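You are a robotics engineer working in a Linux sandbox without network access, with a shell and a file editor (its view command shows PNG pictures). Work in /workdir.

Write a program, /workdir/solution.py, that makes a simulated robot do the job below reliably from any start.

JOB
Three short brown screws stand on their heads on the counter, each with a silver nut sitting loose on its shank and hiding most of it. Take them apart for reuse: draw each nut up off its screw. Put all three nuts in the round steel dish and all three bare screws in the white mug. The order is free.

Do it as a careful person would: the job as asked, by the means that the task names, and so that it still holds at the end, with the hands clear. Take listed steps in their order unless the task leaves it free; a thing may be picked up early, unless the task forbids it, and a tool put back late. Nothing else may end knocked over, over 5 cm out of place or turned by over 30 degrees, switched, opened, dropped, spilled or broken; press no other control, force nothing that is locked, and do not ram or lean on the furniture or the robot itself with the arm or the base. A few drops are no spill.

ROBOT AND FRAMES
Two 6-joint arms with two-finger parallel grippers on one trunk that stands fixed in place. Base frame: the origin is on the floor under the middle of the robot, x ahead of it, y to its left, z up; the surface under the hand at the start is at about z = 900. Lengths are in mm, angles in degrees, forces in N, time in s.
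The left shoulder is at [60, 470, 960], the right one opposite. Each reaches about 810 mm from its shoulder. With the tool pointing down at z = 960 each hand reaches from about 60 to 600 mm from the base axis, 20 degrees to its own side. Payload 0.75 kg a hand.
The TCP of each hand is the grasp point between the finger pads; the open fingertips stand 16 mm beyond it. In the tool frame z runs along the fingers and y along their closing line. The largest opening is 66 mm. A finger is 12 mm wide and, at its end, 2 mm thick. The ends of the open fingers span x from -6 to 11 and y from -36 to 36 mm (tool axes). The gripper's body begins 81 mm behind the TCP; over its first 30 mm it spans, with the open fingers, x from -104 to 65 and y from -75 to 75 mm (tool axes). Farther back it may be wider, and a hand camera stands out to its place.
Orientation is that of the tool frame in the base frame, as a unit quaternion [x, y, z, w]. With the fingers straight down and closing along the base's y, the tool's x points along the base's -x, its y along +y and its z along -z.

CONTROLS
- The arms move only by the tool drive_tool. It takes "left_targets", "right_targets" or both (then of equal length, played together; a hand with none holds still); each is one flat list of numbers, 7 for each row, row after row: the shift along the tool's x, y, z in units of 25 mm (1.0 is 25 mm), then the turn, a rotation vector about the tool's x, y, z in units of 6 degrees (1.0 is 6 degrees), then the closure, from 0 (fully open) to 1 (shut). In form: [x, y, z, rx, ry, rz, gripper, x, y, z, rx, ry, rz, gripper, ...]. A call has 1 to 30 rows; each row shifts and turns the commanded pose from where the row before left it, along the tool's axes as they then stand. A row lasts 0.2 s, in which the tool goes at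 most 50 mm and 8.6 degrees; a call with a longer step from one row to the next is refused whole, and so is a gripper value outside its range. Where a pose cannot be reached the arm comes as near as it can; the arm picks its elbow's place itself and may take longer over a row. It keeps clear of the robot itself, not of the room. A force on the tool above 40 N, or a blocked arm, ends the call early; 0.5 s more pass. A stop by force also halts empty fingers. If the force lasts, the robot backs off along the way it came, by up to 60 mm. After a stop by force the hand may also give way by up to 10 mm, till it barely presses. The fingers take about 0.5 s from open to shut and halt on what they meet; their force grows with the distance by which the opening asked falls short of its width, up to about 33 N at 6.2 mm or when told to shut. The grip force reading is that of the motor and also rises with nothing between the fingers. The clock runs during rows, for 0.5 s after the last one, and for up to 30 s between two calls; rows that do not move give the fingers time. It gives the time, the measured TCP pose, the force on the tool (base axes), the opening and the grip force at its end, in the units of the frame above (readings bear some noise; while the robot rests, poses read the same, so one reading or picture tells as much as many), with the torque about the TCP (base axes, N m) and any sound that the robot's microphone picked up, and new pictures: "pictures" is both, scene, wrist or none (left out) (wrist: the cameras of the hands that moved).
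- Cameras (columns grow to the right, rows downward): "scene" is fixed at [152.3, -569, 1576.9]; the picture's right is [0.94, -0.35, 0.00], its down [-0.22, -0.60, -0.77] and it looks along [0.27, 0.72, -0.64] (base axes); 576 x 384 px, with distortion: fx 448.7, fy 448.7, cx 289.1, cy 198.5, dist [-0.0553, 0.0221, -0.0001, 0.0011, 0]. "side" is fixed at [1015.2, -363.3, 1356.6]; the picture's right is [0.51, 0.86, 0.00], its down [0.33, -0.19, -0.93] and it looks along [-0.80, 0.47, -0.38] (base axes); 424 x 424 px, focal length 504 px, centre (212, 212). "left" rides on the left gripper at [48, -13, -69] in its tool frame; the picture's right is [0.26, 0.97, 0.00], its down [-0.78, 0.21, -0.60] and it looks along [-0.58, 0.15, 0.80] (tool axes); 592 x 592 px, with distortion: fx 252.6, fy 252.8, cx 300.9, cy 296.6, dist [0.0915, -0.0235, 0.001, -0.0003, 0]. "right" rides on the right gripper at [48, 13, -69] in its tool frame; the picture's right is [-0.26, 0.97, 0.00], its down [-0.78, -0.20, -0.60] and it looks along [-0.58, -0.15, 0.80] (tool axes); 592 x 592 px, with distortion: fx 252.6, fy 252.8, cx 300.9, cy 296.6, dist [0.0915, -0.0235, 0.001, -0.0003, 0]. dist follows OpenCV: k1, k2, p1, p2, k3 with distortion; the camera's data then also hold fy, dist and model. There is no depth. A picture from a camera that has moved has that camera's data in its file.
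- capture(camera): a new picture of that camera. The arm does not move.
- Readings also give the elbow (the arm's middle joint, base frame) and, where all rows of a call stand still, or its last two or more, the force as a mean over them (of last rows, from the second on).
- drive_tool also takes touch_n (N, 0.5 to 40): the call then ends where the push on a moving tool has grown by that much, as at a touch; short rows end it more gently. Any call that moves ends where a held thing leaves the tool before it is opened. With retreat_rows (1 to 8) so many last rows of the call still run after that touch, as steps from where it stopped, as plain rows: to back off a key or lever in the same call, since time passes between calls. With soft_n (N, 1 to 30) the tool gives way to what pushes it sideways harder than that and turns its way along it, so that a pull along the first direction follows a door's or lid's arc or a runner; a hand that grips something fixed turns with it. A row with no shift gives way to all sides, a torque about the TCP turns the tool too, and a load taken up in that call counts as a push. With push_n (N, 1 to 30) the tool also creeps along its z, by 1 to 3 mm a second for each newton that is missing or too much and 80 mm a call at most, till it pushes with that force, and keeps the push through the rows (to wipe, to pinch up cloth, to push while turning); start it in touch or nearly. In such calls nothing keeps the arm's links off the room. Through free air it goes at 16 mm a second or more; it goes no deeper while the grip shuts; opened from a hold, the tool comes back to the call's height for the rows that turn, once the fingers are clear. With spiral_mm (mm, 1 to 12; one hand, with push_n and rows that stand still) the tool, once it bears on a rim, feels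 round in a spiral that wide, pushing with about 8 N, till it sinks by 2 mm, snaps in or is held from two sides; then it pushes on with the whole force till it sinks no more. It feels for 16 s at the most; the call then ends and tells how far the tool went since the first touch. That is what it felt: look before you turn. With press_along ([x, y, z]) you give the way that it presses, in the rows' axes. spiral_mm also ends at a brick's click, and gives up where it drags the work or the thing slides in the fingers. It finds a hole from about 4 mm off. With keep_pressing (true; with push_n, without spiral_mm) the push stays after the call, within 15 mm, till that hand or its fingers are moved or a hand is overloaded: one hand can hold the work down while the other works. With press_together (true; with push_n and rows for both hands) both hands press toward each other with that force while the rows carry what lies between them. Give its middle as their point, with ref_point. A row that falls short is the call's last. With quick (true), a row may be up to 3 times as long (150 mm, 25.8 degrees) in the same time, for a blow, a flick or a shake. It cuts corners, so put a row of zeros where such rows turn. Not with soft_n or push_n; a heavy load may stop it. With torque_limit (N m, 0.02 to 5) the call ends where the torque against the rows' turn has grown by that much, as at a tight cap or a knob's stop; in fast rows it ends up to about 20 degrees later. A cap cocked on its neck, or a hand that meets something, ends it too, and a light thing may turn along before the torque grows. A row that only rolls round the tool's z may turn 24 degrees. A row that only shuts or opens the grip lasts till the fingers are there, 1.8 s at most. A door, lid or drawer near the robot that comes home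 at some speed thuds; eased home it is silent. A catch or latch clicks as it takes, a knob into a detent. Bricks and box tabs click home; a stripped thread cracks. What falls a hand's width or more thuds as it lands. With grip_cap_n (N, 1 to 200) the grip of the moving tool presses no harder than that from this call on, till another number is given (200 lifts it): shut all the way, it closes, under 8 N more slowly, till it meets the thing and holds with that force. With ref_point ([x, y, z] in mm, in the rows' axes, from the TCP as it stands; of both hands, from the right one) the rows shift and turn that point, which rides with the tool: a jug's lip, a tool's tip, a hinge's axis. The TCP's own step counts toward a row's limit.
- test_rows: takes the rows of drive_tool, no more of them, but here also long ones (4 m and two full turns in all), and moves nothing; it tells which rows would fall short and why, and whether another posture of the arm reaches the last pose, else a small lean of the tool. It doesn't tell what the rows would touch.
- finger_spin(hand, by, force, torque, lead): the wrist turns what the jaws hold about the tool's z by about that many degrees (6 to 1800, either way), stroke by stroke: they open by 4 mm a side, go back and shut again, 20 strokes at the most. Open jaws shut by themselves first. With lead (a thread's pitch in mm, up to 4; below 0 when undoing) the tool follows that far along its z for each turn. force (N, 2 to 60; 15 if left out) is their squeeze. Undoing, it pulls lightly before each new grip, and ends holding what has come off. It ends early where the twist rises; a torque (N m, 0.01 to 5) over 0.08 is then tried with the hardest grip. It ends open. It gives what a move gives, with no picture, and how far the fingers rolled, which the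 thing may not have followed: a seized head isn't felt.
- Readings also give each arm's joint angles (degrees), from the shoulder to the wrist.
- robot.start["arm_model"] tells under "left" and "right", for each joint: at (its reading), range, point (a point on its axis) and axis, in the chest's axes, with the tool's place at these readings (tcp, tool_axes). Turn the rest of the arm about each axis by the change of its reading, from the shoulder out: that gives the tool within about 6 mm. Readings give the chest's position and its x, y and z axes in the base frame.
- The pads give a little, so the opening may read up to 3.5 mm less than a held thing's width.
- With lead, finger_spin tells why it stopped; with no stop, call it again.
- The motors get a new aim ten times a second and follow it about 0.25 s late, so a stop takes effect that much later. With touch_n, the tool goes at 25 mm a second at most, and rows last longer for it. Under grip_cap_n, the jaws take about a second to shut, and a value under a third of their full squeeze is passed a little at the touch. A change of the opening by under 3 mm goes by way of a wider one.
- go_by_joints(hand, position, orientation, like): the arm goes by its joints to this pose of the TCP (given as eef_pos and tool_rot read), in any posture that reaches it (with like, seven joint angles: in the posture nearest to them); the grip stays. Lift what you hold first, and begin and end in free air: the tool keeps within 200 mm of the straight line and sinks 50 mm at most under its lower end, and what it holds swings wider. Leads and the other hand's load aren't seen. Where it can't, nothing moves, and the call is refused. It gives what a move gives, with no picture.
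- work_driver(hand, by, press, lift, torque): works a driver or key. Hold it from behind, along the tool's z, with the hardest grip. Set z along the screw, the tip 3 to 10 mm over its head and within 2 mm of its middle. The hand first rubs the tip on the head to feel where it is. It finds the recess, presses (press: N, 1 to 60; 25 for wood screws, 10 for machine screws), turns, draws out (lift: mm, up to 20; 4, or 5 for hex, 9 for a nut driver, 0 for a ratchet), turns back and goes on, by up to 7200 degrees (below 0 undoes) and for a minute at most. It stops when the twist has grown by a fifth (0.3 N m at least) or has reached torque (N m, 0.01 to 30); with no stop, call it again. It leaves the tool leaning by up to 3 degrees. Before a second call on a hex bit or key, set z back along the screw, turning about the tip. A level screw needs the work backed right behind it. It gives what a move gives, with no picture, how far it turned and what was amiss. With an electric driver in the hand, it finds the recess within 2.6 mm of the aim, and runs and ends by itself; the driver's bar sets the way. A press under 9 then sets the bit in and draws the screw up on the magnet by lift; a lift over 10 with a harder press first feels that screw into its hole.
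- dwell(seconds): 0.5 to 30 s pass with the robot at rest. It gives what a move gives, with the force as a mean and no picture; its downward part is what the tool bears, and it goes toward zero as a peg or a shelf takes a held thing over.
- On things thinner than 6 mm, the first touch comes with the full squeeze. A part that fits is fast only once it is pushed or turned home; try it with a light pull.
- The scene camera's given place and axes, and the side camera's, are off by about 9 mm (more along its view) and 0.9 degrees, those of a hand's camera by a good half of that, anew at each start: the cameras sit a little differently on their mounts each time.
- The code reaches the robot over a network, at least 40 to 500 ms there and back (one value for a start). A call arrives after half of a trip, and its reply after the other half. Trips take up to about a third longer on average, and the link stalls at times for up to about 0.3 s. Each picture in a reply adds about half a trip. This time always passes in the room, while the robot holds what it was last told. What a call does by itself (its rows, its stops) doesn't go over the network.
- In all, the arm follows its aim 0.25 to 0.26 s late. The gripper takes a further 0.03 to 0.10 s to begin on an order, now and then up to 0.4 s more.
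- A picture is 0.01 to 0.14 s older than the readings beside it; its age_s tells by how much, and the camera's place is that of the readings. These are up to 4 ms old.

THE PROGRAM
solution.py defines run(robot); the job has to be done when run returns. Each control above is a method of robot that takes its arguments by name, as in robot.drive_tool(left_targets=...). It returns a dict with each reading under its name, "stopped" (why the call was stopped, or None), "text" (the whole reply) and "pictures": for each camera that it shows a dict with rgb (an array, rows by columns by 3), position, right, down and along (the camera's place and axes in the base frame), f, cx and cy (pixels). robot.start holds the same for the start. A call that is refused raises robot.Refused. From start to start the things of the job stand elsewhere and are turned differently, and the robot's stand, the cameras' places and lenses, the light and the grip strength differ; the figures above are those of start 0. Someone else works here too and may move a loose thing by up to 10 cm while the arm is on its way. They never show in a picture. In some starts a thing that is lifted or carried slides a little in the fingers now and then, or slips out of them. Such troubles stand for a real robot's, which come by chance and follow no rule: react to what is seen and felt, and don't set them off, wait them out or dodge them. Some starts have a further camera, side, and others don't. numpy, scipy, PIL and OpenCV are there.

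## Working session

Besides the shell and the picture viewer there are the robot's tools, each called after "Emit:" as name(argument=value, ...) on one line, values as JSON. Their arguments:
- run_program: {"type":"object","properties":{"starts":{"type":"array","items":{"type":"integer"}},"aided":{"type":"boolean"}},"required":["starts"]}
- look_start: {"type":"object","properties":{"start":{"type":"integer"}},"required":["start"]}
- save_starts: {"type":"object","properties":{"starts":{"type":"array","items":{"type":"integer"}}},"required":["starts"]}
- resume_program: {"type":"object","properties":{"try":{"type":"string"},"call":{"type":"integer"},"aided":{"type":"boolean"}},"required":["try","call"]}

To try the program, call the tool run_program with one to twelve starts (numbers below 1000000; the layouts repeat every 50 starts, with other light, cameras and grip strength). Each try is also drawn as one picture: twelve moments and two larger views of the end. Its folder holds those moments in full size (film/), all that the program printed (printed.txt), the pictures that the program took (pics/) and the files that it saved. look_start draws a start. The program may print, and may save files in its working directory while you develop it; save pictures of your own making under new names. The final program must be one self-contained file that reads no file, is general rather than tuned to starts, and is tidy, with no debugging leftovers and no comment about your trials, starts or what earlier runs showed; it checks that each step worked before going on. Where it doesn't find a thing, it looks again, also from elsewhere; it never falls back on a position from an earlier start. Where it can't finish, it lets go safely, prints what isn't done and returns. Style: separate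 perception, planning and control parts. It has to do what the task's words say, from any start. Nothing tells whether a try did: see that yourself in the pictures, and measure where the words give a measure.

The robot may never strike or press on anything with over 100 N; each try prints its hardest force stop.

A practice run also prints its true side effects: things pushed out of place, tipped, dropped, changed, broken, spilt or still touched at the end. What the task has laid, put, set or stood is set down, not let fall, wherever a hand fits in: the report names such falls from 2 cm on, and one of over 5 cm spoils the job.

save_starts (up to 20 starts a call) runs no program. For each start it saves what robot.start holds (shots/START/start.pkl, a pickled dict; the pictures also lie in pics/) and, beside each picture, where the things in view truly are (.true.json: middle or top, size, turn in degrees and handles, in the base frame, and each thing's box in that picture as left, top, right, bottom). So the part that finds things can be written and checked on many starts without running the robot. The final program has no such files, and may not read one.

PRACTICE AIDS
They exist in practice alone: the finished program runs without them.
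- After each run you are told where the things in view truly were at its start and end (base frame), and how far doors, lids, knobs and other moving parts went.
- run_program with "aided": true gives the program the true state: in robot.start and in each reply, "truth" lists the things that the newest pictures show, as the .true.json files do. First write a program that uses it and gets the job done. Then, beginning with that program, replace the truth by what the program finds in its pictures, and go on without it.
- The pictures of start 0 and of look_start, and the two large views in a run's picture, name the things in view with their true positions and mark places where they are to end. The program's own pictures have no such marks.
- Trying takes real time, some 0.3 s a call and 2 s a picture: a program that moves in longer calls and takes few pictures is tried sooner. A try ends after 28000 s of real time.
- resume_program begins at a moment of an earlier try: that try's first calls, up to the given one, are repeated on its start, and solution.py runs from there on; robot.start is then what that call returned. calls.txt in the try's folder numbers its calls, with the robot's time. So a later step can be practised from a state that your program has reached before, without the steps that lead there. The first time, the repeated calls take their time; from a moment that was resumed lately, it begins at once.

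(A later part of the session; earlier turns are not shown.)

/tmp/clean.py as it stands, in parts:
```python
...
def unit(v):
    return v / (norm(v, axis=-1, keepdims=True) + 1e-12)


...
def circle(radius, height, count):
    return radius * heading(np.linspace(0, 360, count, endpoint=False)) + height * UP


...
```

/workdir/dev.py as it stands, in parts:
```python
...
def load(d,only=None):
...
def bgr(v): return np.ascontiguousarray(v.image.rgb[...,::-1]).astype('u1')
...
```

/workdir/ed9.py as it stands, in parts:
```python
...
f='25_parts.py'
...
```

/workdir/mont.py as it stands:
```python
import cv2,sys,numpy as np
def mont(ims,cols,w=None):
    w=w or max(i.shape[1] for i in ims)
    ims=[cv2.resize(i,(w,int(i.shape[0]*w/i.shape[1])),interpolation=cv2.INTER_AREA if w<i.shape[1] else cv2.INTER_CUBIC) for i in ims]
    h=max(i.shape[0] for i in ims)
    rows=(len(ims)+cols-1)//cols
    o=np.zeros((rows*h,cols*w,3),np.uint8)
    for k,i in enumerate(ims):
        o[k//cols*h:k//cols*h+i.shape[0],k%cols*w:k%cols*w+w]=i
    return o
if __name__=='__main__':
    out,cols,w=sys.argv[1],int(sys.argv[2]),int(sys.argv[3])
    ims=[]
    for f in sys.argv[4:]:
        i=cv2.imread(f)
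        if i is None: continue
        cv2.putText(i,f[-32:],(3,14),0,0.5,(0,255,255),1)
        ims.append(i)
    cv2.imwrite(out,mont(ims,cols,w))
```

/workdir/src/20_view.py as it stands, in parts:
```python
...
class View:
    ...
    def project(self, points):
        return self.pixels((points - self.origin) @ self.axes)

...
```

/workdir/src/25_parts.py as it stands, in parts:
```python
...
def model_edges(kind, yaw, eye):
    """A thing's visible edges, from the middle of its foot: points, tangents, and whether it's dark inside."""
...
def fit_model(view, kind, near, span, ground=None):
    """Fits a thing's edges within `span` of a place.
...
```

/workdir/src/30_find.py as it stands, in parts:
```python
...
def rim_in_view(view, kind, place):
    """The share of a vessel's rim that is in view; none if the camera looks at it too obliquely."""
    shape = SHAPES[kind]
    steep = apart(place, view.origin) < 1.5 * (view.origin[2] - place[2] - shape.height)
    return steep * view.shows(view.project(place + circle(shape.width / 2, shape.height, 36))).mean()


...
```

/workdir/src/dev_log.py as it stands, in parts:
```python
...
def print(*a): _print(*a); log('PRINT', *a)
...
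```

Emit:
run_program(starts=[400,403,406,409,412,415])

```text
start 400: the program ran to its end; ended at 1326 s after 533 calls; force stops 3, the hardest at 40 N; side effects: mug was pushed out of place; picture: runs/024_start400/film.png
truly, at the start (base frame, mm): nut middle [490.0, -210.0, 910.0], turned -90.0 degrees; steel parts dish middle [504.0, 87.0, 921.0], turned -76.0 degrees; tube screw middle [490.0, -210.0, 911.0], turned -90.0 degrees; enamel mug middle [424.0, -81.0, 940.0], turned -25.0 degrees; nut middle [360.0, -200.0, 910.0], turned -90.0 degrees; tube screw middle [360.0, -200.0, 911.0], turned -90.0 degrees; nut middle [450.0, 210.0, 910.0], turned -90.0 degrees; tube screw middle [450.0, 210.0, 911.0], turned -90.0 degrees
truly, at the end (base frame, mm): nut middle [524.0, 86.0, 918.0], turned -40.0 degrees; steel parts dish middle [504.0, 87.0, 921.0], turned -76.0 degrees; tube screw middle [330.0, -83.0, 916.0], turned -34.0 degrees; enamel mug middle [345.0, -84.0, 940.0], turned -24.0 degrees; nut middle [434.0, 80.0, 904.0], turned -113.0 degrees; tube screw middle [343.0, -57.0, 915.0], turned -129.0 degrees; nut middle [494.0, 103.0, 918.0], turned -101.0 degrees; lid middle [490.0, -605.0, 1110.0], turned -90.0 degrees; water bottle middle [490.0, -605.0, 1006.0], turned -90.0 degrees; kettle lid middle [378.0, -755.0, 1037.0], turned 180.0 degrees; stove kettle middle [395.0, -755.0, 1012.0], turned 180.0 degrees
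Setback with a nut: there's no room to take it.
Setback with a nut: there's no room to take it.
Setback with a nut: there's no room to take it.
Setback with a nut: there's no room to take it.
Setback with a nut: there's no room to take it.
Setback with a nut: there's no room to take it.
Setback with a nut: there's no room to take it.
Setback with a nut: there's no room to take it.
Setback with a nut: there's no room to take it.
Setback with a nut: there's no room to take it.
Setback with a nut: there's no room to take it.
Setback with a nut: there's no room to take it.
Not done: only 2 of 3 nuts are known to be in the dish.
All screws are in the mug.

start 403: the program ran to its end; ended at 1421 s after 549 calls; force stops 0; side effects: none; picture: runs/024_start403/film.png
truly, at the start (base frame, mm): nut middle [490.0, -160.0, 910.0], turned -90.0 degrees; steel parts dish middle [370.0, 125.0, 921.0], turned -34.0 degrees; tube screw middle [490.0, -160.0, 911.0], turned -90.0 degrees; enamel mug middle [375.0, -46.0, 940.0], turned -13.0 degrees; nut middle [360.0, -150.0, 910.0], turned -90.0 degrees; tube screw middle [360.0, -150.0, 911.0], turned -90.0 degrees; nut middle [450.0, 260.0, 910.0], turned -90.0 degrees; tube screw middle [450.0, 260.0, 911.0], turned -90.0 degrees; kettle lid middle [378.0, -705.0, 1037.0], turned 180.0 degrees; stove kettle middle [395.0, -705.0, 1012.0], turned 180.0 degrees; lid middle [490.0, -555.0, 1110.0], turned -90.0 degrees; water bottle middle [490.0, -555.0, 1006.0], turned -90.0 degrees; kitchen scale tare button middle [599.0, -745.0, 919.0], slid to -0.0 (shut 0.0, open 2.0)
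truly, at the end (base frame, mm): nut middle [359.0, 107.0, 918.0], turned -118.0 degrees; steel parts dish middle [370.0, 125.0, 921.0], turned -34.0 degrees; tube screw middle [442.0, -119.0, 915.0], turned 173.0 degrees; enamel mug middle [431.0, -126.0, 940.0], turned -13.0 degrees; nut middle [347.0, 55.0, 904.0], turned -55.0 degrees; tube screw middle [407.0, -129.0, 915.0], turned -75.0 degrees; nut middle [370.0, 125.0, 918.0], turned -109.0 degrees; tube screw middle [412.0, -111.0, 916.0], turned -117.0 degrees; lid middle [490.0, -555.0, 1110.0], turned -90.0 degrees; water bottle middle [490.0, -555.0, 1006.0], turned -90.0 degrees; kettle lid middle [378.0, -705.0, 1037.0], turned 180.0 degrees; stove kettle middle [395.0, -705.0, 1012.0], turned 180.0 degrees
truly, parts that move: kitchen scale tare button slides from 0 (shut) to 2 (open) mm: -0 at the start, -0 to -0 on the way, -0 at the end; yoke clamp screw turns from 0 (shut) to 1080 (open) degrees: 0 at the start, 0 to 0 on the way, 0 at the end
Not done: only 2 of 3 nuts are known to be in the dish.
All screws are in the mug.

start 406: the program ran to its end; ended at 881 s after 393 calls; force stops 0; side effects: none; picture: runs/024_start406/film.png
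truly, at the start (base frame, mm): nut middle [440.0, -160.0, 910.0], turned -90.0 degrees; steel parts dish middle [306.0, 120.0, 921.0], turned -81.0 degrees; tube screw middle [440.0, -160.0, 911.0], turned -90.0 degrees; enamel mug middle [423.0, -61.0, 940.0], turned 97.0 degrees; nut middle [310.0, -150.0, 910.0], turned -90.0 degrees; tube screw middle [310.0, -150.0, 911.0], turned -90.0 degrees; nut middle [400.0, 260.0, 910.0], turned -90.0 degrees; tube screw middle [400.0, 260.0, 911.0], turned -90.0 degrees
truly, at the end (base frame, mm): nut middle [276.0, 120.0, 918.0], turned -113.0 degrees; steel parts dish middle [306.0, 120.0, 921.0], turned -81.0 degrees; tube screw middle [433.0, -56.0, 915.0], turned -96.0 degrees; enamel mug middle [423.0, -61.0, 940.0], turned 97.0 degrees; nut middle [289.0, 91.0, 918.0], turned -53.0 degrees; tube screw middle [421.0, -78.0, 915.0], turned -115.0 degrees; nut middle [305.0, 117.0, 918.0], turned -115.0 degrees; tube screw middle [448.0, -77.0, 911.0], turned -2.0 degrees; lid middle [440.0, -555.0, 1110.0], turned -90.0 degrees; water bottle middle [440.0, -555.0, 1006.0], turned -90.0 degrees; kettle lid middle [328.0, -705.0, 1037.0], turned 180.0 degrees; stove kettle middle [345.0, -705.0, 1012.0], turned 180.0 degrees
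All nuts are in the dish.
All screws are in the mug.

start 409: the program ran to its end; ended at 1826 s after 690 calls; force stops 0; side effects: none; picture: runs/024_start409/film.png
truly, at the start (base frame, mm): nut middle [490.0, -210.0, 910.0], turned -90.0 degrees; steel parts dish middle [379.0, 94.0, 921.0], turned 10.0 degrees; tube screw middle [490.0, -210.0, 911.0], turned -90.0 degrees; enamel mug middle [454.0, -82.0, 940.0], turned -155.0 degrees; nut middle [360.0, -200.0, 910.0], turned -90.0 degrees; tube screw middle [360.0, -200.0, 911.0], turned -90.0 degrees; nut middle [450.0, 210.0, 910.0], turned -90.0 degrees; tube screw middle [450.0, 210.0, 911.0], turned -90.0 degrees
truly, at the end (base frame, mm): nut middle [366.0, 73.0, 918.0], turned -58.0 degrees; steel parts dish middle [379.0, 94.0, 921.0], turned 10.0 degrees; tube screw middle [476.0, -98.0, 914.0], turned 38.0 degrees; enamel mug middle [454.0, -82.0, 940.0], turned -155.0 degrees; nut middle [370.0, 24.0, 904.0], turned -28.0 degrees; tube screw middle [460.0, -76.0, 915.0], turned -147.0 degrees; nut middle [379.0, 90.0, 918.0], turned -111.0 degrees; tube screw middle [471.0, -61.0, 916.0], turned -99.0 degrees; lid middle [490.0, -605.0, 1110.0], turned -90.0 degrees; water bottle middle [490.0, -605.0, 1006.0], turned -90.0 degrees; kettle lid middle [378.0, -755.0, 1037.0], turned 180.0 degrees; stove kettle middle [395.0, -755.0, 1012.0], turned 180.0 degrees; flat screwdriver middle [727.0, 387.0, 912.0], turned 32.0 degrees
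Setback with a nut: there's no room to take it.
Setback with a nut: there's no room to take it.
Setback with a nut: there's no room to take it.
Setback with a nut: there's no room to take it.
Setback with a nut: there's no room to take it.
Setback with a nut: there's no room to take it.
Setback with a nut: there's no room to take it.
Setback with a nut: there's no room to take it.
Not done: only 2 of 3 nuts are known to be in the dish.
All screws are in the mug.

start 412: the program ran to its end; ended at 1333 s after 607 calls; force stops 0; side effects: none; picture: runs/024_start412/film.png
truly, at the start (base frame, mm): nut middle [440.0, -260.0, 910.0], turned -90.0 degrees; steel parts dish middle [309.0, 3.0, 921.0], turned -87.0 degrees; tube screw middle [440.0, -260.0, 911.0], turned -90.0 degrees; enamel mug middle [438.0, -153.0, 940.0], turned -19.0 degrees; nut middle [310.0, -250.0, 910.0], turned -90.0 degrees; tube screw middle [310.0, -250.0, 911.0], turned -90.0 degrees; nut middle [400.0, 160.0, 910.0], turned -90.0 degrees; tube screw middle [400.0, 160.0, 911.0], turned -90.0 degrees; lid middle [440.0, -655.0, 1110.0], turned -90.0 degrees; water bottle middle [440.0, -655.0, 1006.0], turned -90.0 degrees; rubber wedge middle [706.0, 625.0, 1052.0], turned -149.0 degrees; flat screwdriver middle [677.0, 337.0, 912.0], turned 32.0 degrees
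truly, at the end (base frame, mm): nut middle [291.0, 1.0, 918.0], turned -58.0 degrees; steel parts dish middle [309.0, 3.0, 921.0], turned -87.0 degrees; tube screw middle [429.0, -140.0, 916.0], turned -71.0 degrees; enamel mug middle [438.0, -153.0, 940.0], turned -19.0 degrees; nut middle [253.0, -51.0, 904.0], turned -72.0 degrees; tube screw middle [419.0, -156.0, 915.0], turned -99.0 degrees; nut middle [323.0, 28.0, 918.0], turned -88.0 degrees; tube screw middle [401.0, -147.0, 916.0], turned -152.0 degrees; lid middle [440.0, -655.0, 1110.0], turned -90.0 degrees; water bottle middle [440.0, -655.0, 1006.0], turned -90.0 degrees; flat screwdriver middle [677.0, 337.0, 912.0], turned 32.0 degrees; kettle lid middle [328.0, -805.0, 1037.0], turned 180.0 degrees
truly, parts that move: yoke clamp screw turns from 0 (shut) to 1080 (open) degrees: 0 at the start, 0 to 0 on the way, 0 at the end
Setback with a nut: the dish doesn't stay in sight.
Setback with a nut: the dish doesn't stay in sight.
Not done: only 2 of 3 nuts are known to be in the dish.
All screws are in the mug.

start 415: the program ran to its end; ended at 1439 s after 559 calls; force stops 0; side effects: none; picture: runs/024_start415/film.png
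truly, at the start (base frame, mm): nut middle [440.0, -160.0, 910.0], turned -90.0 degrees; steel parts dish middle [401.0, 132.0, 921.0], turned 81.0 degrees; tube screw middle [440.0, -160.0, 911.0], turned -90.0 degrees; enamel mug middle [419.0, -60.0, 940.0], turned 168.0 degrees; nut middle [310.0, -150.0, 910.0], turned -90.0 degrees; tube screw middle [310.0, -150.0, 911.0], turned -90.0 degrees; nut middle [400.0, 260.0, 910.0], turned -90.0 degrees; tube screw middle [400.0, 260.0, 911.0], turned -90.0 degrees
truly, at the end (base frame, mm): nut middle [387.0, 158.0, 918.0], turned -105.0 degrees; steel parts dish middle [401.0, 132.0, 921.0], turned 81.0 degrees; tube screw middle [408.0, -59.0, 911.0], turned -66.0 degrees; enamel mug middle [419.0, -60.0, 940.0], turned 168.0 degrees; nut middle [391.0, 117.0, 918.0], turned -59.0 degrees; tube screw middle [446.0, -39.0, 911.0], turned 28.0 degrees; lid middle [440.0, -555.0, 1110.0], turned -90.0 degrees; water bottle middle [440.0, -555.0, 1006.0], turned -90.0 degrees; kettle lid middle [328.0, -705.0, 1037.0], turned 180.0 degrees; stove kettle middle [345.0, -705.0, 1012.0], turned 180.0 degrees; flat screwdriver middle [677.0, 437.0, 912.0], turned 32.0 degrees; cross-head screwdriver middle [726.0, 330.0, 913.0], turned 16.0 degrees
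Not done: only 2 of 3 nuts are known to be in the dish.
All screws are in the mug.
```

```bash
cd /workdir && f=runs/024_start400/log.txt; grep -n "PLANT\|stopped\|open_track . S(mug\|^> find_vessel" $f | cut -c1-230; n=$(grep -n stopped $f | head -1 | cut -d: -f1); sed -n "$((n-12)),$((n+8))p" $f | cut -c1-150; echo; f=runs/024_start412/log.txt; grep -n "PLANT" $f | cut -c1-200; n=$(grep -n "stay in sight" $f | head -1 | cut -d: -f1); sed -n "$((n-24)),$((n))p" $f | cut -c1-150
```

```text
16:  = open_track . S(mug [405.3 -85.  897.8] 0.76) -> T([406.2 -84.5 899.9] n1) cpu 0.0
102:PLANT nut [433.86  79.88 900.  ] [101.  -4. 183. 110.] Pose([433.9  79.9 911. ] yaw 11 tilt 54 cost 69 op None)
438:PLANT nut [543.03   5.24 900.  ] [ 98.   2. 135. 106.] Pose([543.    5.2 910.5] yaw 90 tilt 48 cost 62 op None)
500:   move r t 500.7 [547.7  10.  905.1] err [ 9.2 -2.8 24.5] F [0.4, -1.4, -0.3] op 32.0 stopped in row 4 (right hand): the force on the tool passed its limit at 40 N (the readings are from after the stop); the commanded pose is
504:   move r t 506.2 [547.8  10.5 904.9] err [ 9.4 -4.6 23.5] F [-13.4, -9.2, -2.8] op 32.0 stopped in row 7 (right hand): the force on the tool passed its limit at 40 N (the readings are from after the stop); the commanded pose 
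511:   move r t 515.7 [547.8   9.8 905.5] err [ 3.8 -0.8  0.5] F [-1.7, -1.2, -1.3] op 33.3 stopped in row 9 (right hand): the force on the tool passed its limit at 40 N (the readings are from after the stop); the commanded pose i
553:> find_vessel . left mug
556:  = open_track . S(mug [338.7 -76.1 901.9] 0.72) . -> T([338.7 -76.5 900.5] n1) cpu 0.0
  = add . S(nut [547.1   5.  901.9] 0.44) T([547.    6.5 900.6] n3) -> T([547.    6.5 900.6] n3) cpu 0.0 [-0.72 -0.08 -0.18  1.98 -1.67 -1.94  0.07  0
   move r t 491.8 [543.7  -2.7 920. ] err [ 3.6 -2.5 10.7] F [21.8, 12.9, 5.8] op 32.0  
   view 80 right
      fit 80 nut near [547.    6.5 900.6] -> [545.2   2.8 902.3] score 0.45 share 1.00 yaw 51 [-0.3   0.17]
  = add . S(nut [545.2   2.8 902.3] 0.45) T([546.    5.3 900.9] n4) -> T([546.    5.3 900.9] n4) cpu 0.0 [-0.69 -0.07 -0.18  1.99 -1.67 -1.95  0.08  0
> seize . right P(nut [546.    5.3 900.9] sb0) Pose([546.6   7.2 906.7] yaw 81 tilt 41 cost 106 op 32)
   move r t 495.2 [546.6   7.2 906.7] err [ 9.2 -3.2 24. ] F [-9.9, -15.3, 15.3] op 32.0  
   view 81 right
      fit 81 nut near [546.    5.3 900.9] -> [547.    8.3 899.3] score 0.47 share 1.00 yaw -2 [-0.16  0.16]
   move r t 498.5 [547.6  10.2 905.1] err [ 8.7 -4.  25. ] F [2.0, -11.3, 26.8] op 32.0  
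   view 82 right
      fit 82 nut near [547.    8.3 899.3] -> [547.1   8.1 899.3] score 0.47 share 1.00 yaw -1 [-0.19  0.16]
   move r t 500.7 [547.7  10.  905.1] err [ 9.2 -2.8 24.5] F [0.4, -1.4, -0.3] op 32.0 stopped in row 4 (right hand): the force on the tool passed its
   move r t 503.4 [547.7  10.  905.1] err [10.8 -4.3 23.6] F [-5.4, -10.2, 16.0] op 32.0  
   view 83 right
      fit 83 nut near [547.1   8.1 899.3] -> [547.2   8.6 899.2] score 0.46 share 1.00 yaw -2 [-0.12  0.15]
   move r t 506.2 [547.8  10.5 904.9] err [ 9.4 -4.6 23.5] F [-13.4, -9.2, -2.8] op 32.0 stopped in row 7 (right hand): the force on the tool passed i
   move r t 508.8 [547.8  10.5 904.9] err [ 9.1 -4.4 23.1] F [-10.3, -11.6, 14.6] op 32.0  
   view 84 right
      fit 84 nut near [547.2   8.6 899.2] -> [547.    8.  899.7] score 0.47 share 1.00 yaw 0 [-0.17  0.15]
   move r t 512.1 [547.6   9.9 905.5] err [11.8 -4.5 22.1] F [15.0, 0.4, 28.4] op 32.0  

91:PLANT nut [254.86 -61.58 900.  ] [137.  -4. 245.  31.] Pose([254.9 -61.6 908.9] yaw 50 tilt 30 cost 41 op None)
428:PLANT nut [313.41  78.52 900.  ] [203.  -4. 300.  89.] Pose([313.4  78.5 906.8] yaw -87 tilt 30 cost 42 op None)
   view 82 left
> find_vessel . left dish
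   move l t 419.5 [ 293.4   62.7 1134.3] err [ 0.3 -0.9 -3.6] F [8.0, -11.0, 1.1] op 15.2  
   view 83 left
  = add . S(dish [311.3  -2.7 897. ] 0.59) T([311.6  -2.5 897.8] n16) -> T([311.6  -2.5 897.8] n16) cpu 0.0 [-0.04 -0.29 -0.04  2.25 -2.05 -2.    0.4 
  = vessels_in_place . left dish -> False cpu 2.3
  = plan_storing L L(nut 15.2 [3.4 0.  2.2]) . -> Pose([326.6  23.5 920.2] yaw -62 tilt 0 cost 1 op None) cpu 0.0
  = plan_storing L L(nut 15.2 [3.4 0.  2.2]) . -> Pose([326.6  23.5 920.2] yaw -62 tilt 0 cost 1 op None) cpu 0.0
   move l t 423.3 [ 326.6   23.5 1015. ] err [-0.7  0.8  2.9] F [-14.1, 22.6, -10.8] op 15.2  
   view 84 left
> find_vessel . left dish
   move l t 427.1 [ 293.4   62.7 1134.3] err [ 1.6 -0.2 -3. ] F [5.3, -6.6, -2.6] op 15.2  
   view 85 left
  = add . S(dish [311.7  -2.4 896.5] 0.58) T([311.6  -2.5 897.7] n17) -> T([311.6  -2.5 897.7] n17) cpu 0.0 [-0.04 -0.3  -0.04  2.25 -2.05 -2.    0.4 
  = vessels_in_place . left dish -> False cpu 2.3
  = plan_storing L L(nut 15.2 [3.4 0.  2.2]) . -> Pose([326.6  23.5 920.2] yaw -62 tilt 0 cost 1 op None) cpu 0.0
  = plan_storing L L(nut 15.2 [3.4 0.  2.2]) . -> Pose([326.6  23.5 920.2] yaw -62 tilt 0 cost 1 op None) cpu 0.0
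   move l t 430.9 [ 326.6   23.5 1015. ] err [ 0.6 -0.7  4.4] F [-15.2, 23.4, -10.9] op 15.2  
   view 86 left
> find_vessel . left dish
   move l t 434.7 [ 293.4   62.7 1134.2] err [-1.3  0.1 -3.1] F [1.7, 0.3, -8.1] op 15.2  
   view 87 left
  = add . S(dish [311.7  -2.6 896.7] 0.59) T([311.6  -2.5 897.7] n18) -> T([311.6  -2.5 897.7] n18) cpu 0.0 [-0.04 -0.3  -0.04  2.25 -2.05 -2.    0.4 
  = vessels_in_place . left dish -> False cpu 2.3
PRINT Setback with a nut: the dish doesn't stay in sight.
```

```bash
cd /workdir && cat > t57.py <<'EOF'
from dev import *
st,V,M=load('runs/024_start412',[84,85]);ims=[]
for v in V:
    D=np.array([311.6,-2.5,897.8]);f=fit_model(v,'dish',D,8)
    print(v.n,f.place,f.score,f.share,rim_in_view(v,'dish',f.place))
    im=bgr(v).copy();im[v.clear==0]//=2
    for q in v.project(f.place+model_edges('dish',0,unit(v.origin-f.place))[0]): cv2.circle(im,tuple(map(int,q)),1,(0,0,255),-1)
    ims.append(im)
import os
F=sorted(glob.glob('runs/024_start400/film/*'));print([os.path.basename(f) for f in F])
st,V,M=load('runs/024_start400',[75,76,77,81])
ims+=[bgr(v) for v in V]
cv2.imwrite('v/b1.png',mont(ims,3,440))
EOF
python3 t57.py; grep -n "^> put_away\|view \|S(mug\|^> store\|^> deliver\|PRINT" runs/024_start400/log.txt | awk -F: '$1>425 && $1<560' | cut -c1-90 | tr '\n' ';'; sed -n 535,553p runs/024_start400/log.txt | cut -c1-140
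```

```text
84 [310.79  -1.68 897.8 ] 0.5821239554844683 0.4791666666666667 0.3888888888888889
85 [311.7   -2.43 896.42] 0.5814222238231904 0.6875 0.6666666666666666
['00_0s.png', '01_43s.png', '02_95s.png', '03_144s.png', '04_206s.png', '05_295s.png', '06_454s.png', '07_632s.png', '08_850s.png', '09_994s.png', '10_1173s.png', '11_1326s.png']
427:   view 71 right;430:   view 72 right;436:   view 73 right;441:   view 74 right;448:> put_away . P(nut [594.  -17.9 900. ] sb0);456:   view 75 right;462:> put_away . P(nut [546.2   7.2 899.7] sb0);468:   view 76 right;478:   view 77 right;482:   view 78 right;486:   view 79 right;490:   view 80 right;495:   view 81 right;498:   view 82 right;502:   view 83 right;506:   view 84 right;509:   view 85 right;513:   view 86 right;524:   view 87 right;531:> put_away . P(nut [369.3  45.  900. ] sb0);541:   view 88 left;551:   view 89 left;555:   view 90 left;556:  = open_track . S(mug [338.7 -76.1 901.9] 0.72) . -> T([338.7 -76.5 900.5] n1) cpu 0.;557:  = add . S(mug [338.7 -76.1 901.9] 0.72) T([415.6 -75.4 901.3] n9) -> T([338.7 -76.5 ;> inspect . left P(nut [369.3  45.  900. ] sb0)
> look_at . left . . P(nut [369.3  45.  900. ] sb0)
   grip l t 543.4 (66.0,) 66.0 0.0 [ 316.3  386.6 1151.4]  
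   move r t 546.0 [ 359.    26.2 1015. ] err [-0.1 -2.   2.2] F [-3.1, -3.3, -8.5] op 26.4  
   move r t 550.9 [ 320. -380. 1145.] err [-5.9 -3.3  2.3] F [4.3, 1.8, -1.3] op 26.4  
   move l t 555.3 [ 378.7   44.3 1015. ] err [  0.1  -0.8 -14.6] F [-15.0, 20.5, -10.2] op 66.0  
   view 88 left
  = add . S(dish [508.1  86.1 901.8] 0.61) T([511.3  85.6 898.8] n18) -> T([511.3  85.6 898.8] n18) cpu 0.0 [-0.73 -0.06 -0.18  2.07 -1.66 -
      fit 88 nut near [368.  44. 900.] -> [368.2  42.6 898.1] score 0.60 share 1.00 yaw 32 [-0.08  0.25]
      fit 88 nut on edge near [368.  44. 900.] -> [367.1  45.3 898. ] score 0.47 share 1.00 yaw 94 [-0.54  0.18]
  = identify . . P(nut [369.3  45.  900. ] sb0) . . -> S(nut [368.2  42.6 898.1] 0.60) cpu 1.2
  = open_track . S(nut [368.2  42.6 898.1] 0.60) . -> T([368.   43.  899.7] n1) cpu 0.0
> pick . left P(nut [368.   43.  899.7] sb0)
  = grasp_for . left P(nut [368.   43.  899.7] sb0) -> Pose([368.   43.  901.7] yaw -58 tilt 0 cost 0 op 32) cpu 0.0
   move l t 561.1 [ 377.9   45.  1015. ] err [-0.2 -1.2 -0.4] F [-15.7, 22.4, -10.8] op 66.0  
   move l t 562.5 [ 368.   43. 1015.] err [-0.5 -0.1  0.5] F [-14.5, 22.2, -9.7] op 66.0  
   view 89 left
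  = add . S(dish [507.6  85.4 902.5] 0.63) T([511.   85.6 899. ] n19) -> T([511.   85.6 899. ] n19) cpu 0.0 [-0.77 -0.08 -0.16  2.15 -1.64 -
> find_vessel . left mug
```

View /workdir/v/b1.png

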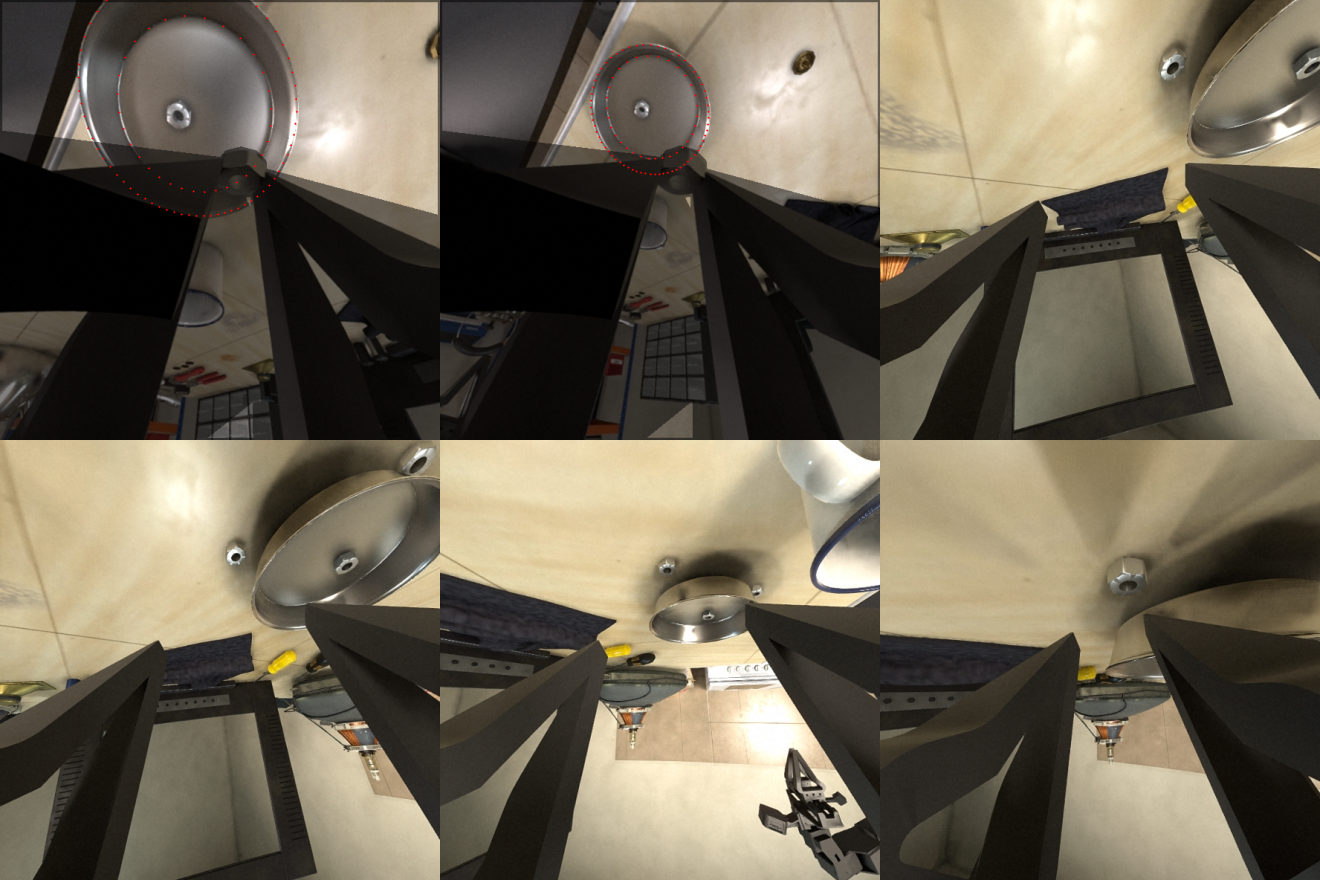

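```bash
cd /workdir && ls && wc -l src/* && cat src/60_job.py
```

```text
__pycache__
armlib.py
ba.py
ba2.py
cov.py
dev.py
ed1.py
ed10.py
ed11.py
ed2.py
ed3.py
ed4.py
ed5.py
ed6.py
ed7.py
ed8.py
ed9.py
edge.pkl
ends.py
exp1.py
exp10.py
exp11.py
exp2.py
exp3.py
exp4.py
exp5.py
exp6.py
exp7.py
exp8.py
exp9.py
fing.py
fing2.py
fits.py
geo.py
hand.pkl
kin.py
mk.sh
mont.py
mount.pkl
mugs.pkl
pics
pl.py
pre.sh
runs
shots
solution.py
src
src_bak1
src_bak17
src_bak21
start0
sub.py
summ.py
t1.py
t10.py
t11.py
t12.py
t13.py
t14.py
t15.py
t16.py
t17.py
t18.py
t19.py
t2.py
t20.py
t21.py
t22.py
t23.py
t24.py
t25.py
t26.py
t27.py
t28.py
t29.py
t3.py
t30.py
t31.py
t32.py
t33.py
t34.py
t35.py
t36.py
t37.py
t38.py
t39.py
t4.py
t40.py
t41.py
t42.py
t43.py
t44.py
t45.py
t46.py
t47.py
t48.py
t49.py
t5.py
t50.py
t51.py
t52.py
t53.py
t54.py
t55.py
t56.py
t57.py
t6.py
t7.py
t8.py
t9.py
v
   86 src/00_head.py
  123 src/10_geometry.py
  127 src/20_view.py
  169 src/25_parts.py
  164 src/30_find.py
  232 src/35_atlas.py
  265 src/40_plan.py
  147 src/50_arm.py
  339 src/60_job.py
   76 src/dev_log.py
 1728 total
class Job:
    """Finds the parts and puts them away one at a time, with one arm at work and the other parked."""

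    MOST_SURVEYS, MOST_SETBACKS, MOST_HALTS, MOST_TURNS = 5, 4, 3, 60
    RELAY_COST = 24

    def __init__(self, robot):
        self.arms = [Arm(robot, "left"), Arm(robot, "right")]
        self.scene = Scene(self.arms)
        self.surveys = 0

    def other(self, arm):
        return self.arms[1 - self.arms.index(arm)]

    def work(self):
        self.park_both()
        for arm in self.arms:
            self.calibrate(arm)
        halts = 0
        for _ in range(self.MOST_TURNS):
            try:
                if not self.take_turn():
                    return
            except Setback:
                halts += 1
                if halts == self.MOST_HALTS:
                    raise

    def take_turn(self):
        """Puts the next part away or looks for those that are missing; False if nothing is left to try."""
        scene = self.scene
        waiting = [part for part in scene.parts if part.setbacks < self.MOST_SETBACKS]
        if waiting and len(scene.vessels) == len(VESSELS):
            self.put_away(min(reversed(waiting), key=lambda part: part.setbacks // 2))
            if scene.done:
                for vessel in VESSELS:
                    self.look_into(vessel)
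        elif not scene.done and self.surveys < self.MOST_SURVEYS:
            self.survey()
        else:
            return False
        return True

    # Getting about and looking

    def park(self, arm):
        pose = parking_pose(arm.sign)
        if norm(arm.tip - pose.tip) > 40:
            arm.rise()
            arm.go(pose.tip, pose.rot)

    def park_both(self):
        for arm in sorted(self.arms, key=lambda arm: norm(arm.tip - parking_pose(arm.sign).tip)):
            self.park(arm)

    def travel(self, arm, pose):
        """Goes to a pose high over the counter, with the other arm out of the way."""
        self.park(self.other(arm))
        arm.rise()
        swing = norm(turn_of(arm.rot.T @ pose.rot))
        if swing > 100:
            arm.go(arm.tip, attitude(bearing(arm.tip - arm.chain.shoulder)))
        if swing > 4 or norm(arm.tip - pose.tip) > 8:
            for waypoint in plan_route(arm.chain, arm.tip, pose.tip, self.scene, arm.load) if arm.load else [pose.tip]:
                arm.go(waypoint, pose.rot)

    def look_from(self, arm, pose):
        self.travel(arm, pose)
        return arm.look()

    def look_at(self, arm, place, distance, part=None):
        """A view of a place on the counter, past whatever stands round it."""
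        arm.open_wide()
        view = self.look_from(arm, viewpoint(arm, place, distance, obstacles(self.scene, part)))
        self.scene.note_vessels(view)
        return view

    def looks_round_vessels(self):
        """Each hiding place with the arm that sees it best and the distance to look from, arm by arm."""
        rings = obstacles(self.scene)
        looks = [(min(self.arms, key=lambda arm: viewpoint(arm, place, 200, rings).cost), place, 200)
                 for place in hiding_places(self.scene)]
        return sorted(looks, key=lambda look: look[0].side)

    def calibrate(self, arm):
        """Finds how the hand's camera sits on its mount, from the fingers seen against the counter."""
        for pose in survey_poses(arm.sign, 0) + survey_poses(arm.sign, 1):
            mount = fit_mount(self.look_from(arm, pose), arm.opening, *arm.stated_mount)
            if mount:
                arm.mount = mount
                return
        raise Setback(f"the {arm.side} camera doesn't show the fingers clearly")

    def survey(self):
        """Looks over the whole counter and into both vessels with each hand's camera."""
        scene, views = self.scene, []
        for part in list(scene.parts):
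            scene.dismiss(part)
        for arm in reversed(self.arms):
            arm.open_wide()
            for pose in survey_poses(arm.sign, self.surveys):
                views.append(self.look_from(arm, pose))
                scene.note_vessels(views[-1])
            for track in list(scene.vessels.values()):
                views.append(self.look_from(arm, viewpoint(arm, track.place, 260)))
                scene.note_vessels(views[-1])
        if self.surveys in (1, 3) and len(scene.vessels) == len(VESSELS):
            views += [self.look_at(*look) for look in self.looks_round_vessels()]
        scene.note_survey(views)
        self.surveys += 1

    def find_vessel(self, arm, kind):
        """Looks for a vessel from high over its last place, then over the whole counter."""
        looks = [(arm, viewpoint(arm, self.scene.vessels[kind].place, 320))]
        looks += [(seeker, pose) for number in (0, 1) for seeker in (self.other(arm), arm)
                  for pose in reversed(survey_poses(seeker.sign, number))]
        if not any(kind in self.scene.note_vessels(self.look_from(*look)) for look in looks):
            raise Setback(f"the {kind} isn't to be seen")

    def vessels_in_place(self, arm, wanted=None):
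        """Looks whether the vessels by the hand still stand where they did, and finds one that has gone."""
        vessels, view = self.scene.vessels, arm.look()
        before = {kind: track.place for kind, track in vessels.items()}
        expected = {kind for kind, place in before.items()
                    if kind == wanted or apart(place, arm.tip) < 200 and rim_in_view(view, kind, place) > 0.7}
        gone = expected - self.scene.note_vessels(view)
        for kind in gone:
            self.find_vessel(arm, kind)
        return not gone and all(apart(vessels[kind].place, place) < 12 for kind, place in before.items())

    # One part, from the counter to where it goes

    def put_away(self, part):
        arm = self.choose_arm(part)
        try:
            if self.inspect(arm, part):
                self.pick(arm, part)
                self.deliver(arm)
        except Setback as setback:
            print(f"Setback with a {arm.load.kind if arm.load else part.kind}: {setback}.")
            part.setbacks += 1
            self.recover(arm)

    def choose_arm(self, part):
        """The arm that takes the part with the least effort, counting that of passing it on."""
        rings, load = obstacles(self.scene, part), usual_load(HOLDS[part.kind].takes)

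        def effort(arm):
            grasp = plan_grasp(arm.chain, part, rings)
            if not grasp:
                return 1000 + apart(part.place, arm.chain.shoulder)
            return grasp.cost + (0 if self.stores_well(arm, load) else 500 if part.relayed else self.RELAY_COST)

        return min(self.arms, key=effort)

    def stores_well(self, arm, load):
        """Whether an arm should store a load itself rather than pass it to the other."""
        own = plan_storing(arm.chain, load, self.scene)
        if not own or own.cost < (40 if load.vessel == "dish" else 20):
            return bool(own)
        others = plan_storing(self.other(arm).chain, load, self.scene)
        return not others or own.cost < others.cost + 8

    def grasp_for(self, arm, part):
        grasp = plan_grasp(arm.chain, part, obstacles(self.scene, part))
        if not grasp:
            raise Setback("there's no room to take it")
        return grasp

    def inspect(self, arm, part):
        """Looks at a part to tell what it is and where; False unless it is where it was expected."""
        scene, expected = self.scene, part.place
        looks = [(arm, expected, 200), (arm, expected, 280)]
        looks += [look for look in self.looks_round_vessels() if apart(look[1], expected) < 130]
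        for seeker, place, distance in looks:
            sighting = scene.find_part(self.look_at(seeker, place, distance, part), part, place)
            if sighting:
                scene.note_part(part, sighting)
                return apart(sighting.place, expected) < (25 if seeker is arm and sighting.share > 0.9 else 8)
        scene.dismiss(part)
        for vessel in VESSELS:
            if part.lost and max(map(scene.missing, VESSEL_FOR)) > 0:
                self.look_into(vessel)
        return False

    def look_into(self, vessel):
        """Takes stock of what is in a vessel and of what lies round it."""
        scene = self.scene
        place = scene.vessels[vessel].place
        arm = min(self.arms, key=lambda arm: apart(arm.chain.shoulder, place))
        arm.open_wide()
        view = self.look_from(arm, viewpoint(arm, place + 25 * heading(bearing(place - arm.chain.shoulder)), 220))
        if vessel in scene.note_vessels(view):
            scene.note_contents(view, vessel)
            if scene.done:
                scene.note_strays(view)

    def sight(self, arm, part, span):
        sighting = fit_model(arm.look(), part.kind, part.place, span, part.track.ground)
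        if sighting.score < SHAPES[part.kind].shaded_fit or sighting.share < 0.6:
            raise Setback("it isn't where it was")
        return sighting

    def pick(self, arm, part):
        """Closes in on a part step by step, grips it and lifts it straight up."""
        scene = self.scene
        for _ in range(3):
            grasp = self.grasp_for(arm, part)
            self.travel(arm, grasp.overhead)
            if self.vessels_in_place(arm):
                break
        arm.grip(grasp.opening)
        for distance in (65, 40, 18):
            arm.go(grasp.back(distance), grasp.rot, step=15.0)
            sighting = self.sight(arm, part, 7)
            part.track = scene.atlas.add(sighting, part.track)
            part.place, part.yaw = part.track.place, sighting.yaw
            grasp = refine_grasp(grasp, part)
        self.seize(arm, part, grasp)
        foot = part.place + HEAD_HEIGHT * UP * (part.kind == "stack")
        kind = "nut" if part.kind == "stack" else part.kind
        arm.load = Load(kind, arm.opening, (foot - arm.tip) @ arm.rot * [1, 0, 1], arm.rot.T)
        scene.parts.remove(part)
        if part.kind == "stack":
            self.draw_nut(arm, part)
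        else:
            arm.go(arm.pose.back(22), step=8.0)

    def seize(self, arm, part, grasp):
        """Steers the fingertips round the part by sight and shuts them; the opening tells if they hold it."""
        hold, trim = HOLDS[part.kind], 0.0
        for _ in range(3):
            offset = grasp_offset(hold, grasp.rot, grasp.opening) + trim * UP
            for leeway in (1.0, 1.0, 1.2, 1.4, 1.6, 2.0):
                arm.go(part.place + offset, grasp.rot, step=4.0)
                part.place = self.sight(arm, part, 3).place
                miss = arm.tip - part.place - offset
                if abs(miss[2]) < 1.3 * leeway and all(abs(miss @ grasp.rot)[:2] < leeway * np.array([1.8, 2.2])):
                    break
            arm.grip(0)
            if hold.widths[0] < arm.opening < hold.widths[1]:
                return
            trim += 1.5 if arm.opening > hold.widths[1] else -1.5
            arm.grip(grasp.opening)
            arm.go(arm.pose.back(10), step=5.0)
            part.place = self.sight(arm, part, 6).place
        raise Setback("the fingers don't get hold of it")

    def draw_nut(self, arm, stack):
        """Draws the held nut straight up off its screw, and looks whether the screw has stayed."""
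        self.scene.parts.append(Part("screw", above(stack.place, 0)))
        arm.go(arm.tip + 22 * UP, step=4.0)
        arm.go(arm.tip + 25 * UP, step=10.0)
        if not fit_model(arm.look(), "screw", stack.place, 10).good:
            raise Setback("its screw doesn't stand where it did")

    def deliver(self, arm):
        """Takes the load to its vessel, or to a place on the counter from which the other arm can."""
        load, scene = arm.load, self.scene
        for _ in range(6):
            relay = not self.stores_well(arm, load) and plan_relay(arm.chain, self.other(arm).chain, load, scene)
            pose = plan_storing((self.other(arm) if relay else arm).chain, load, scene)
            if not pose:
                raise Setback(f"there's no way to the {load.vessel}")
            if relay:
                self.travel(arm, relay.overhead)
                if self.vessels_in_place(arm):
                    return self.set_down(arm, relay)
            else:
                self.travel(arm, pose.overhead if pose.tilt < 28 else viewpoint(arm, pose.anchor, 290))
                if self.vessels_in_place(arm, load.vessel) and self.store(arm, pose):
                    return None
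        raise Setback(f"the {load.vessel} doesn't stay in sight")

    def store(self, arm, pose):
        """Lowers the load into its vessel by a last look over the rim and lets go; False if the vessel has gone."""
        load, scene, kind = arm.load, self.scene, arm.load.vessel

        def go_over_rim():
            arm.go(pose.back_to(SHAPES[kind].height + load.overhang(pose.rot) + 12), pose.rot, step=12.0)

        self.travel(arm, pose.overhead)
        go_over_rim()
        place = confirm_vessel(arm.look(), kind, scene.vessels[kind].place)
        if place is None:
            self.find_vessel(arm, kind)
            return False
        pose = Pose(pose.tip + place - pose.anchor, pose.rot)
        go_over_rim()
        arm.go(pose.back(12), pose.rot, step=10.0)
        arm.go(pose.tip, pose.rot, step=4.0)
        spot = arm.tip + arm.rot @ load.foot
        arm.release(load.release_opening + 3 * (kind == "dish"))
        scene.stored[kind].append((spot - place) * [1, 1, 0])
        go_over_rim()
        if confirm_vessel(arm.look(), kind, place) is None:
            scene.stored[kind].pop()
            self.find_vessel(arm, kind)
            scene.note_loss(load, spot)
        return True

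    def set_down(self, arm, pose):
        load = arm.load
        arm.go(pose.back(15), pose.rot, step=20.0)
        arm.go(pose.tip, pose.rot, step=4.0)
        arm.release(load.release_opening + 6)
        self.scene.parts.append(set_down_part(load, arm.pose))
        arm.go(pose.back(30), step=10.0)

    def recover(self, arm):
        """Leaves the hand empty and high: a held part is set down, a lost one is noted where it was lost."""
        pose = arm.holding and plan_relay(arm.chain, arm.chain, arm.load, self.scene)
        if pose:
            with suppress(Setback):
                self.travel(arm, pose.overhead)
                self.set_down(arm, pose)
        if arm.holding:
            arm.move(above(arm.tip, arm.load.overhang(arm.rot) + 2), arm.rot, 4.0)
            arm.grip(arm.load.release_opening)
        if arm.load:
            self.scene.note_loss(arm.load, arm.tip)
            arm.load = None
        arm.rise()

    def report(self):
        for piece, vessel in VESSEL_FOR.items():
            count = len(self.scene.stored[vessel])
            print(f"All {piece}s are in the {vessel}." if count == SETS else
                  f"Not done: only {count} of {SETS} {piece}s are known to be in the {vessel}.")


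def run(robot):
    job = Job(robot)
    for step in (job.work, job.park_both):
        try:
            step()
        except Setback as setback:
            print(f"Stopped: {setback}.")
    job.report()
```

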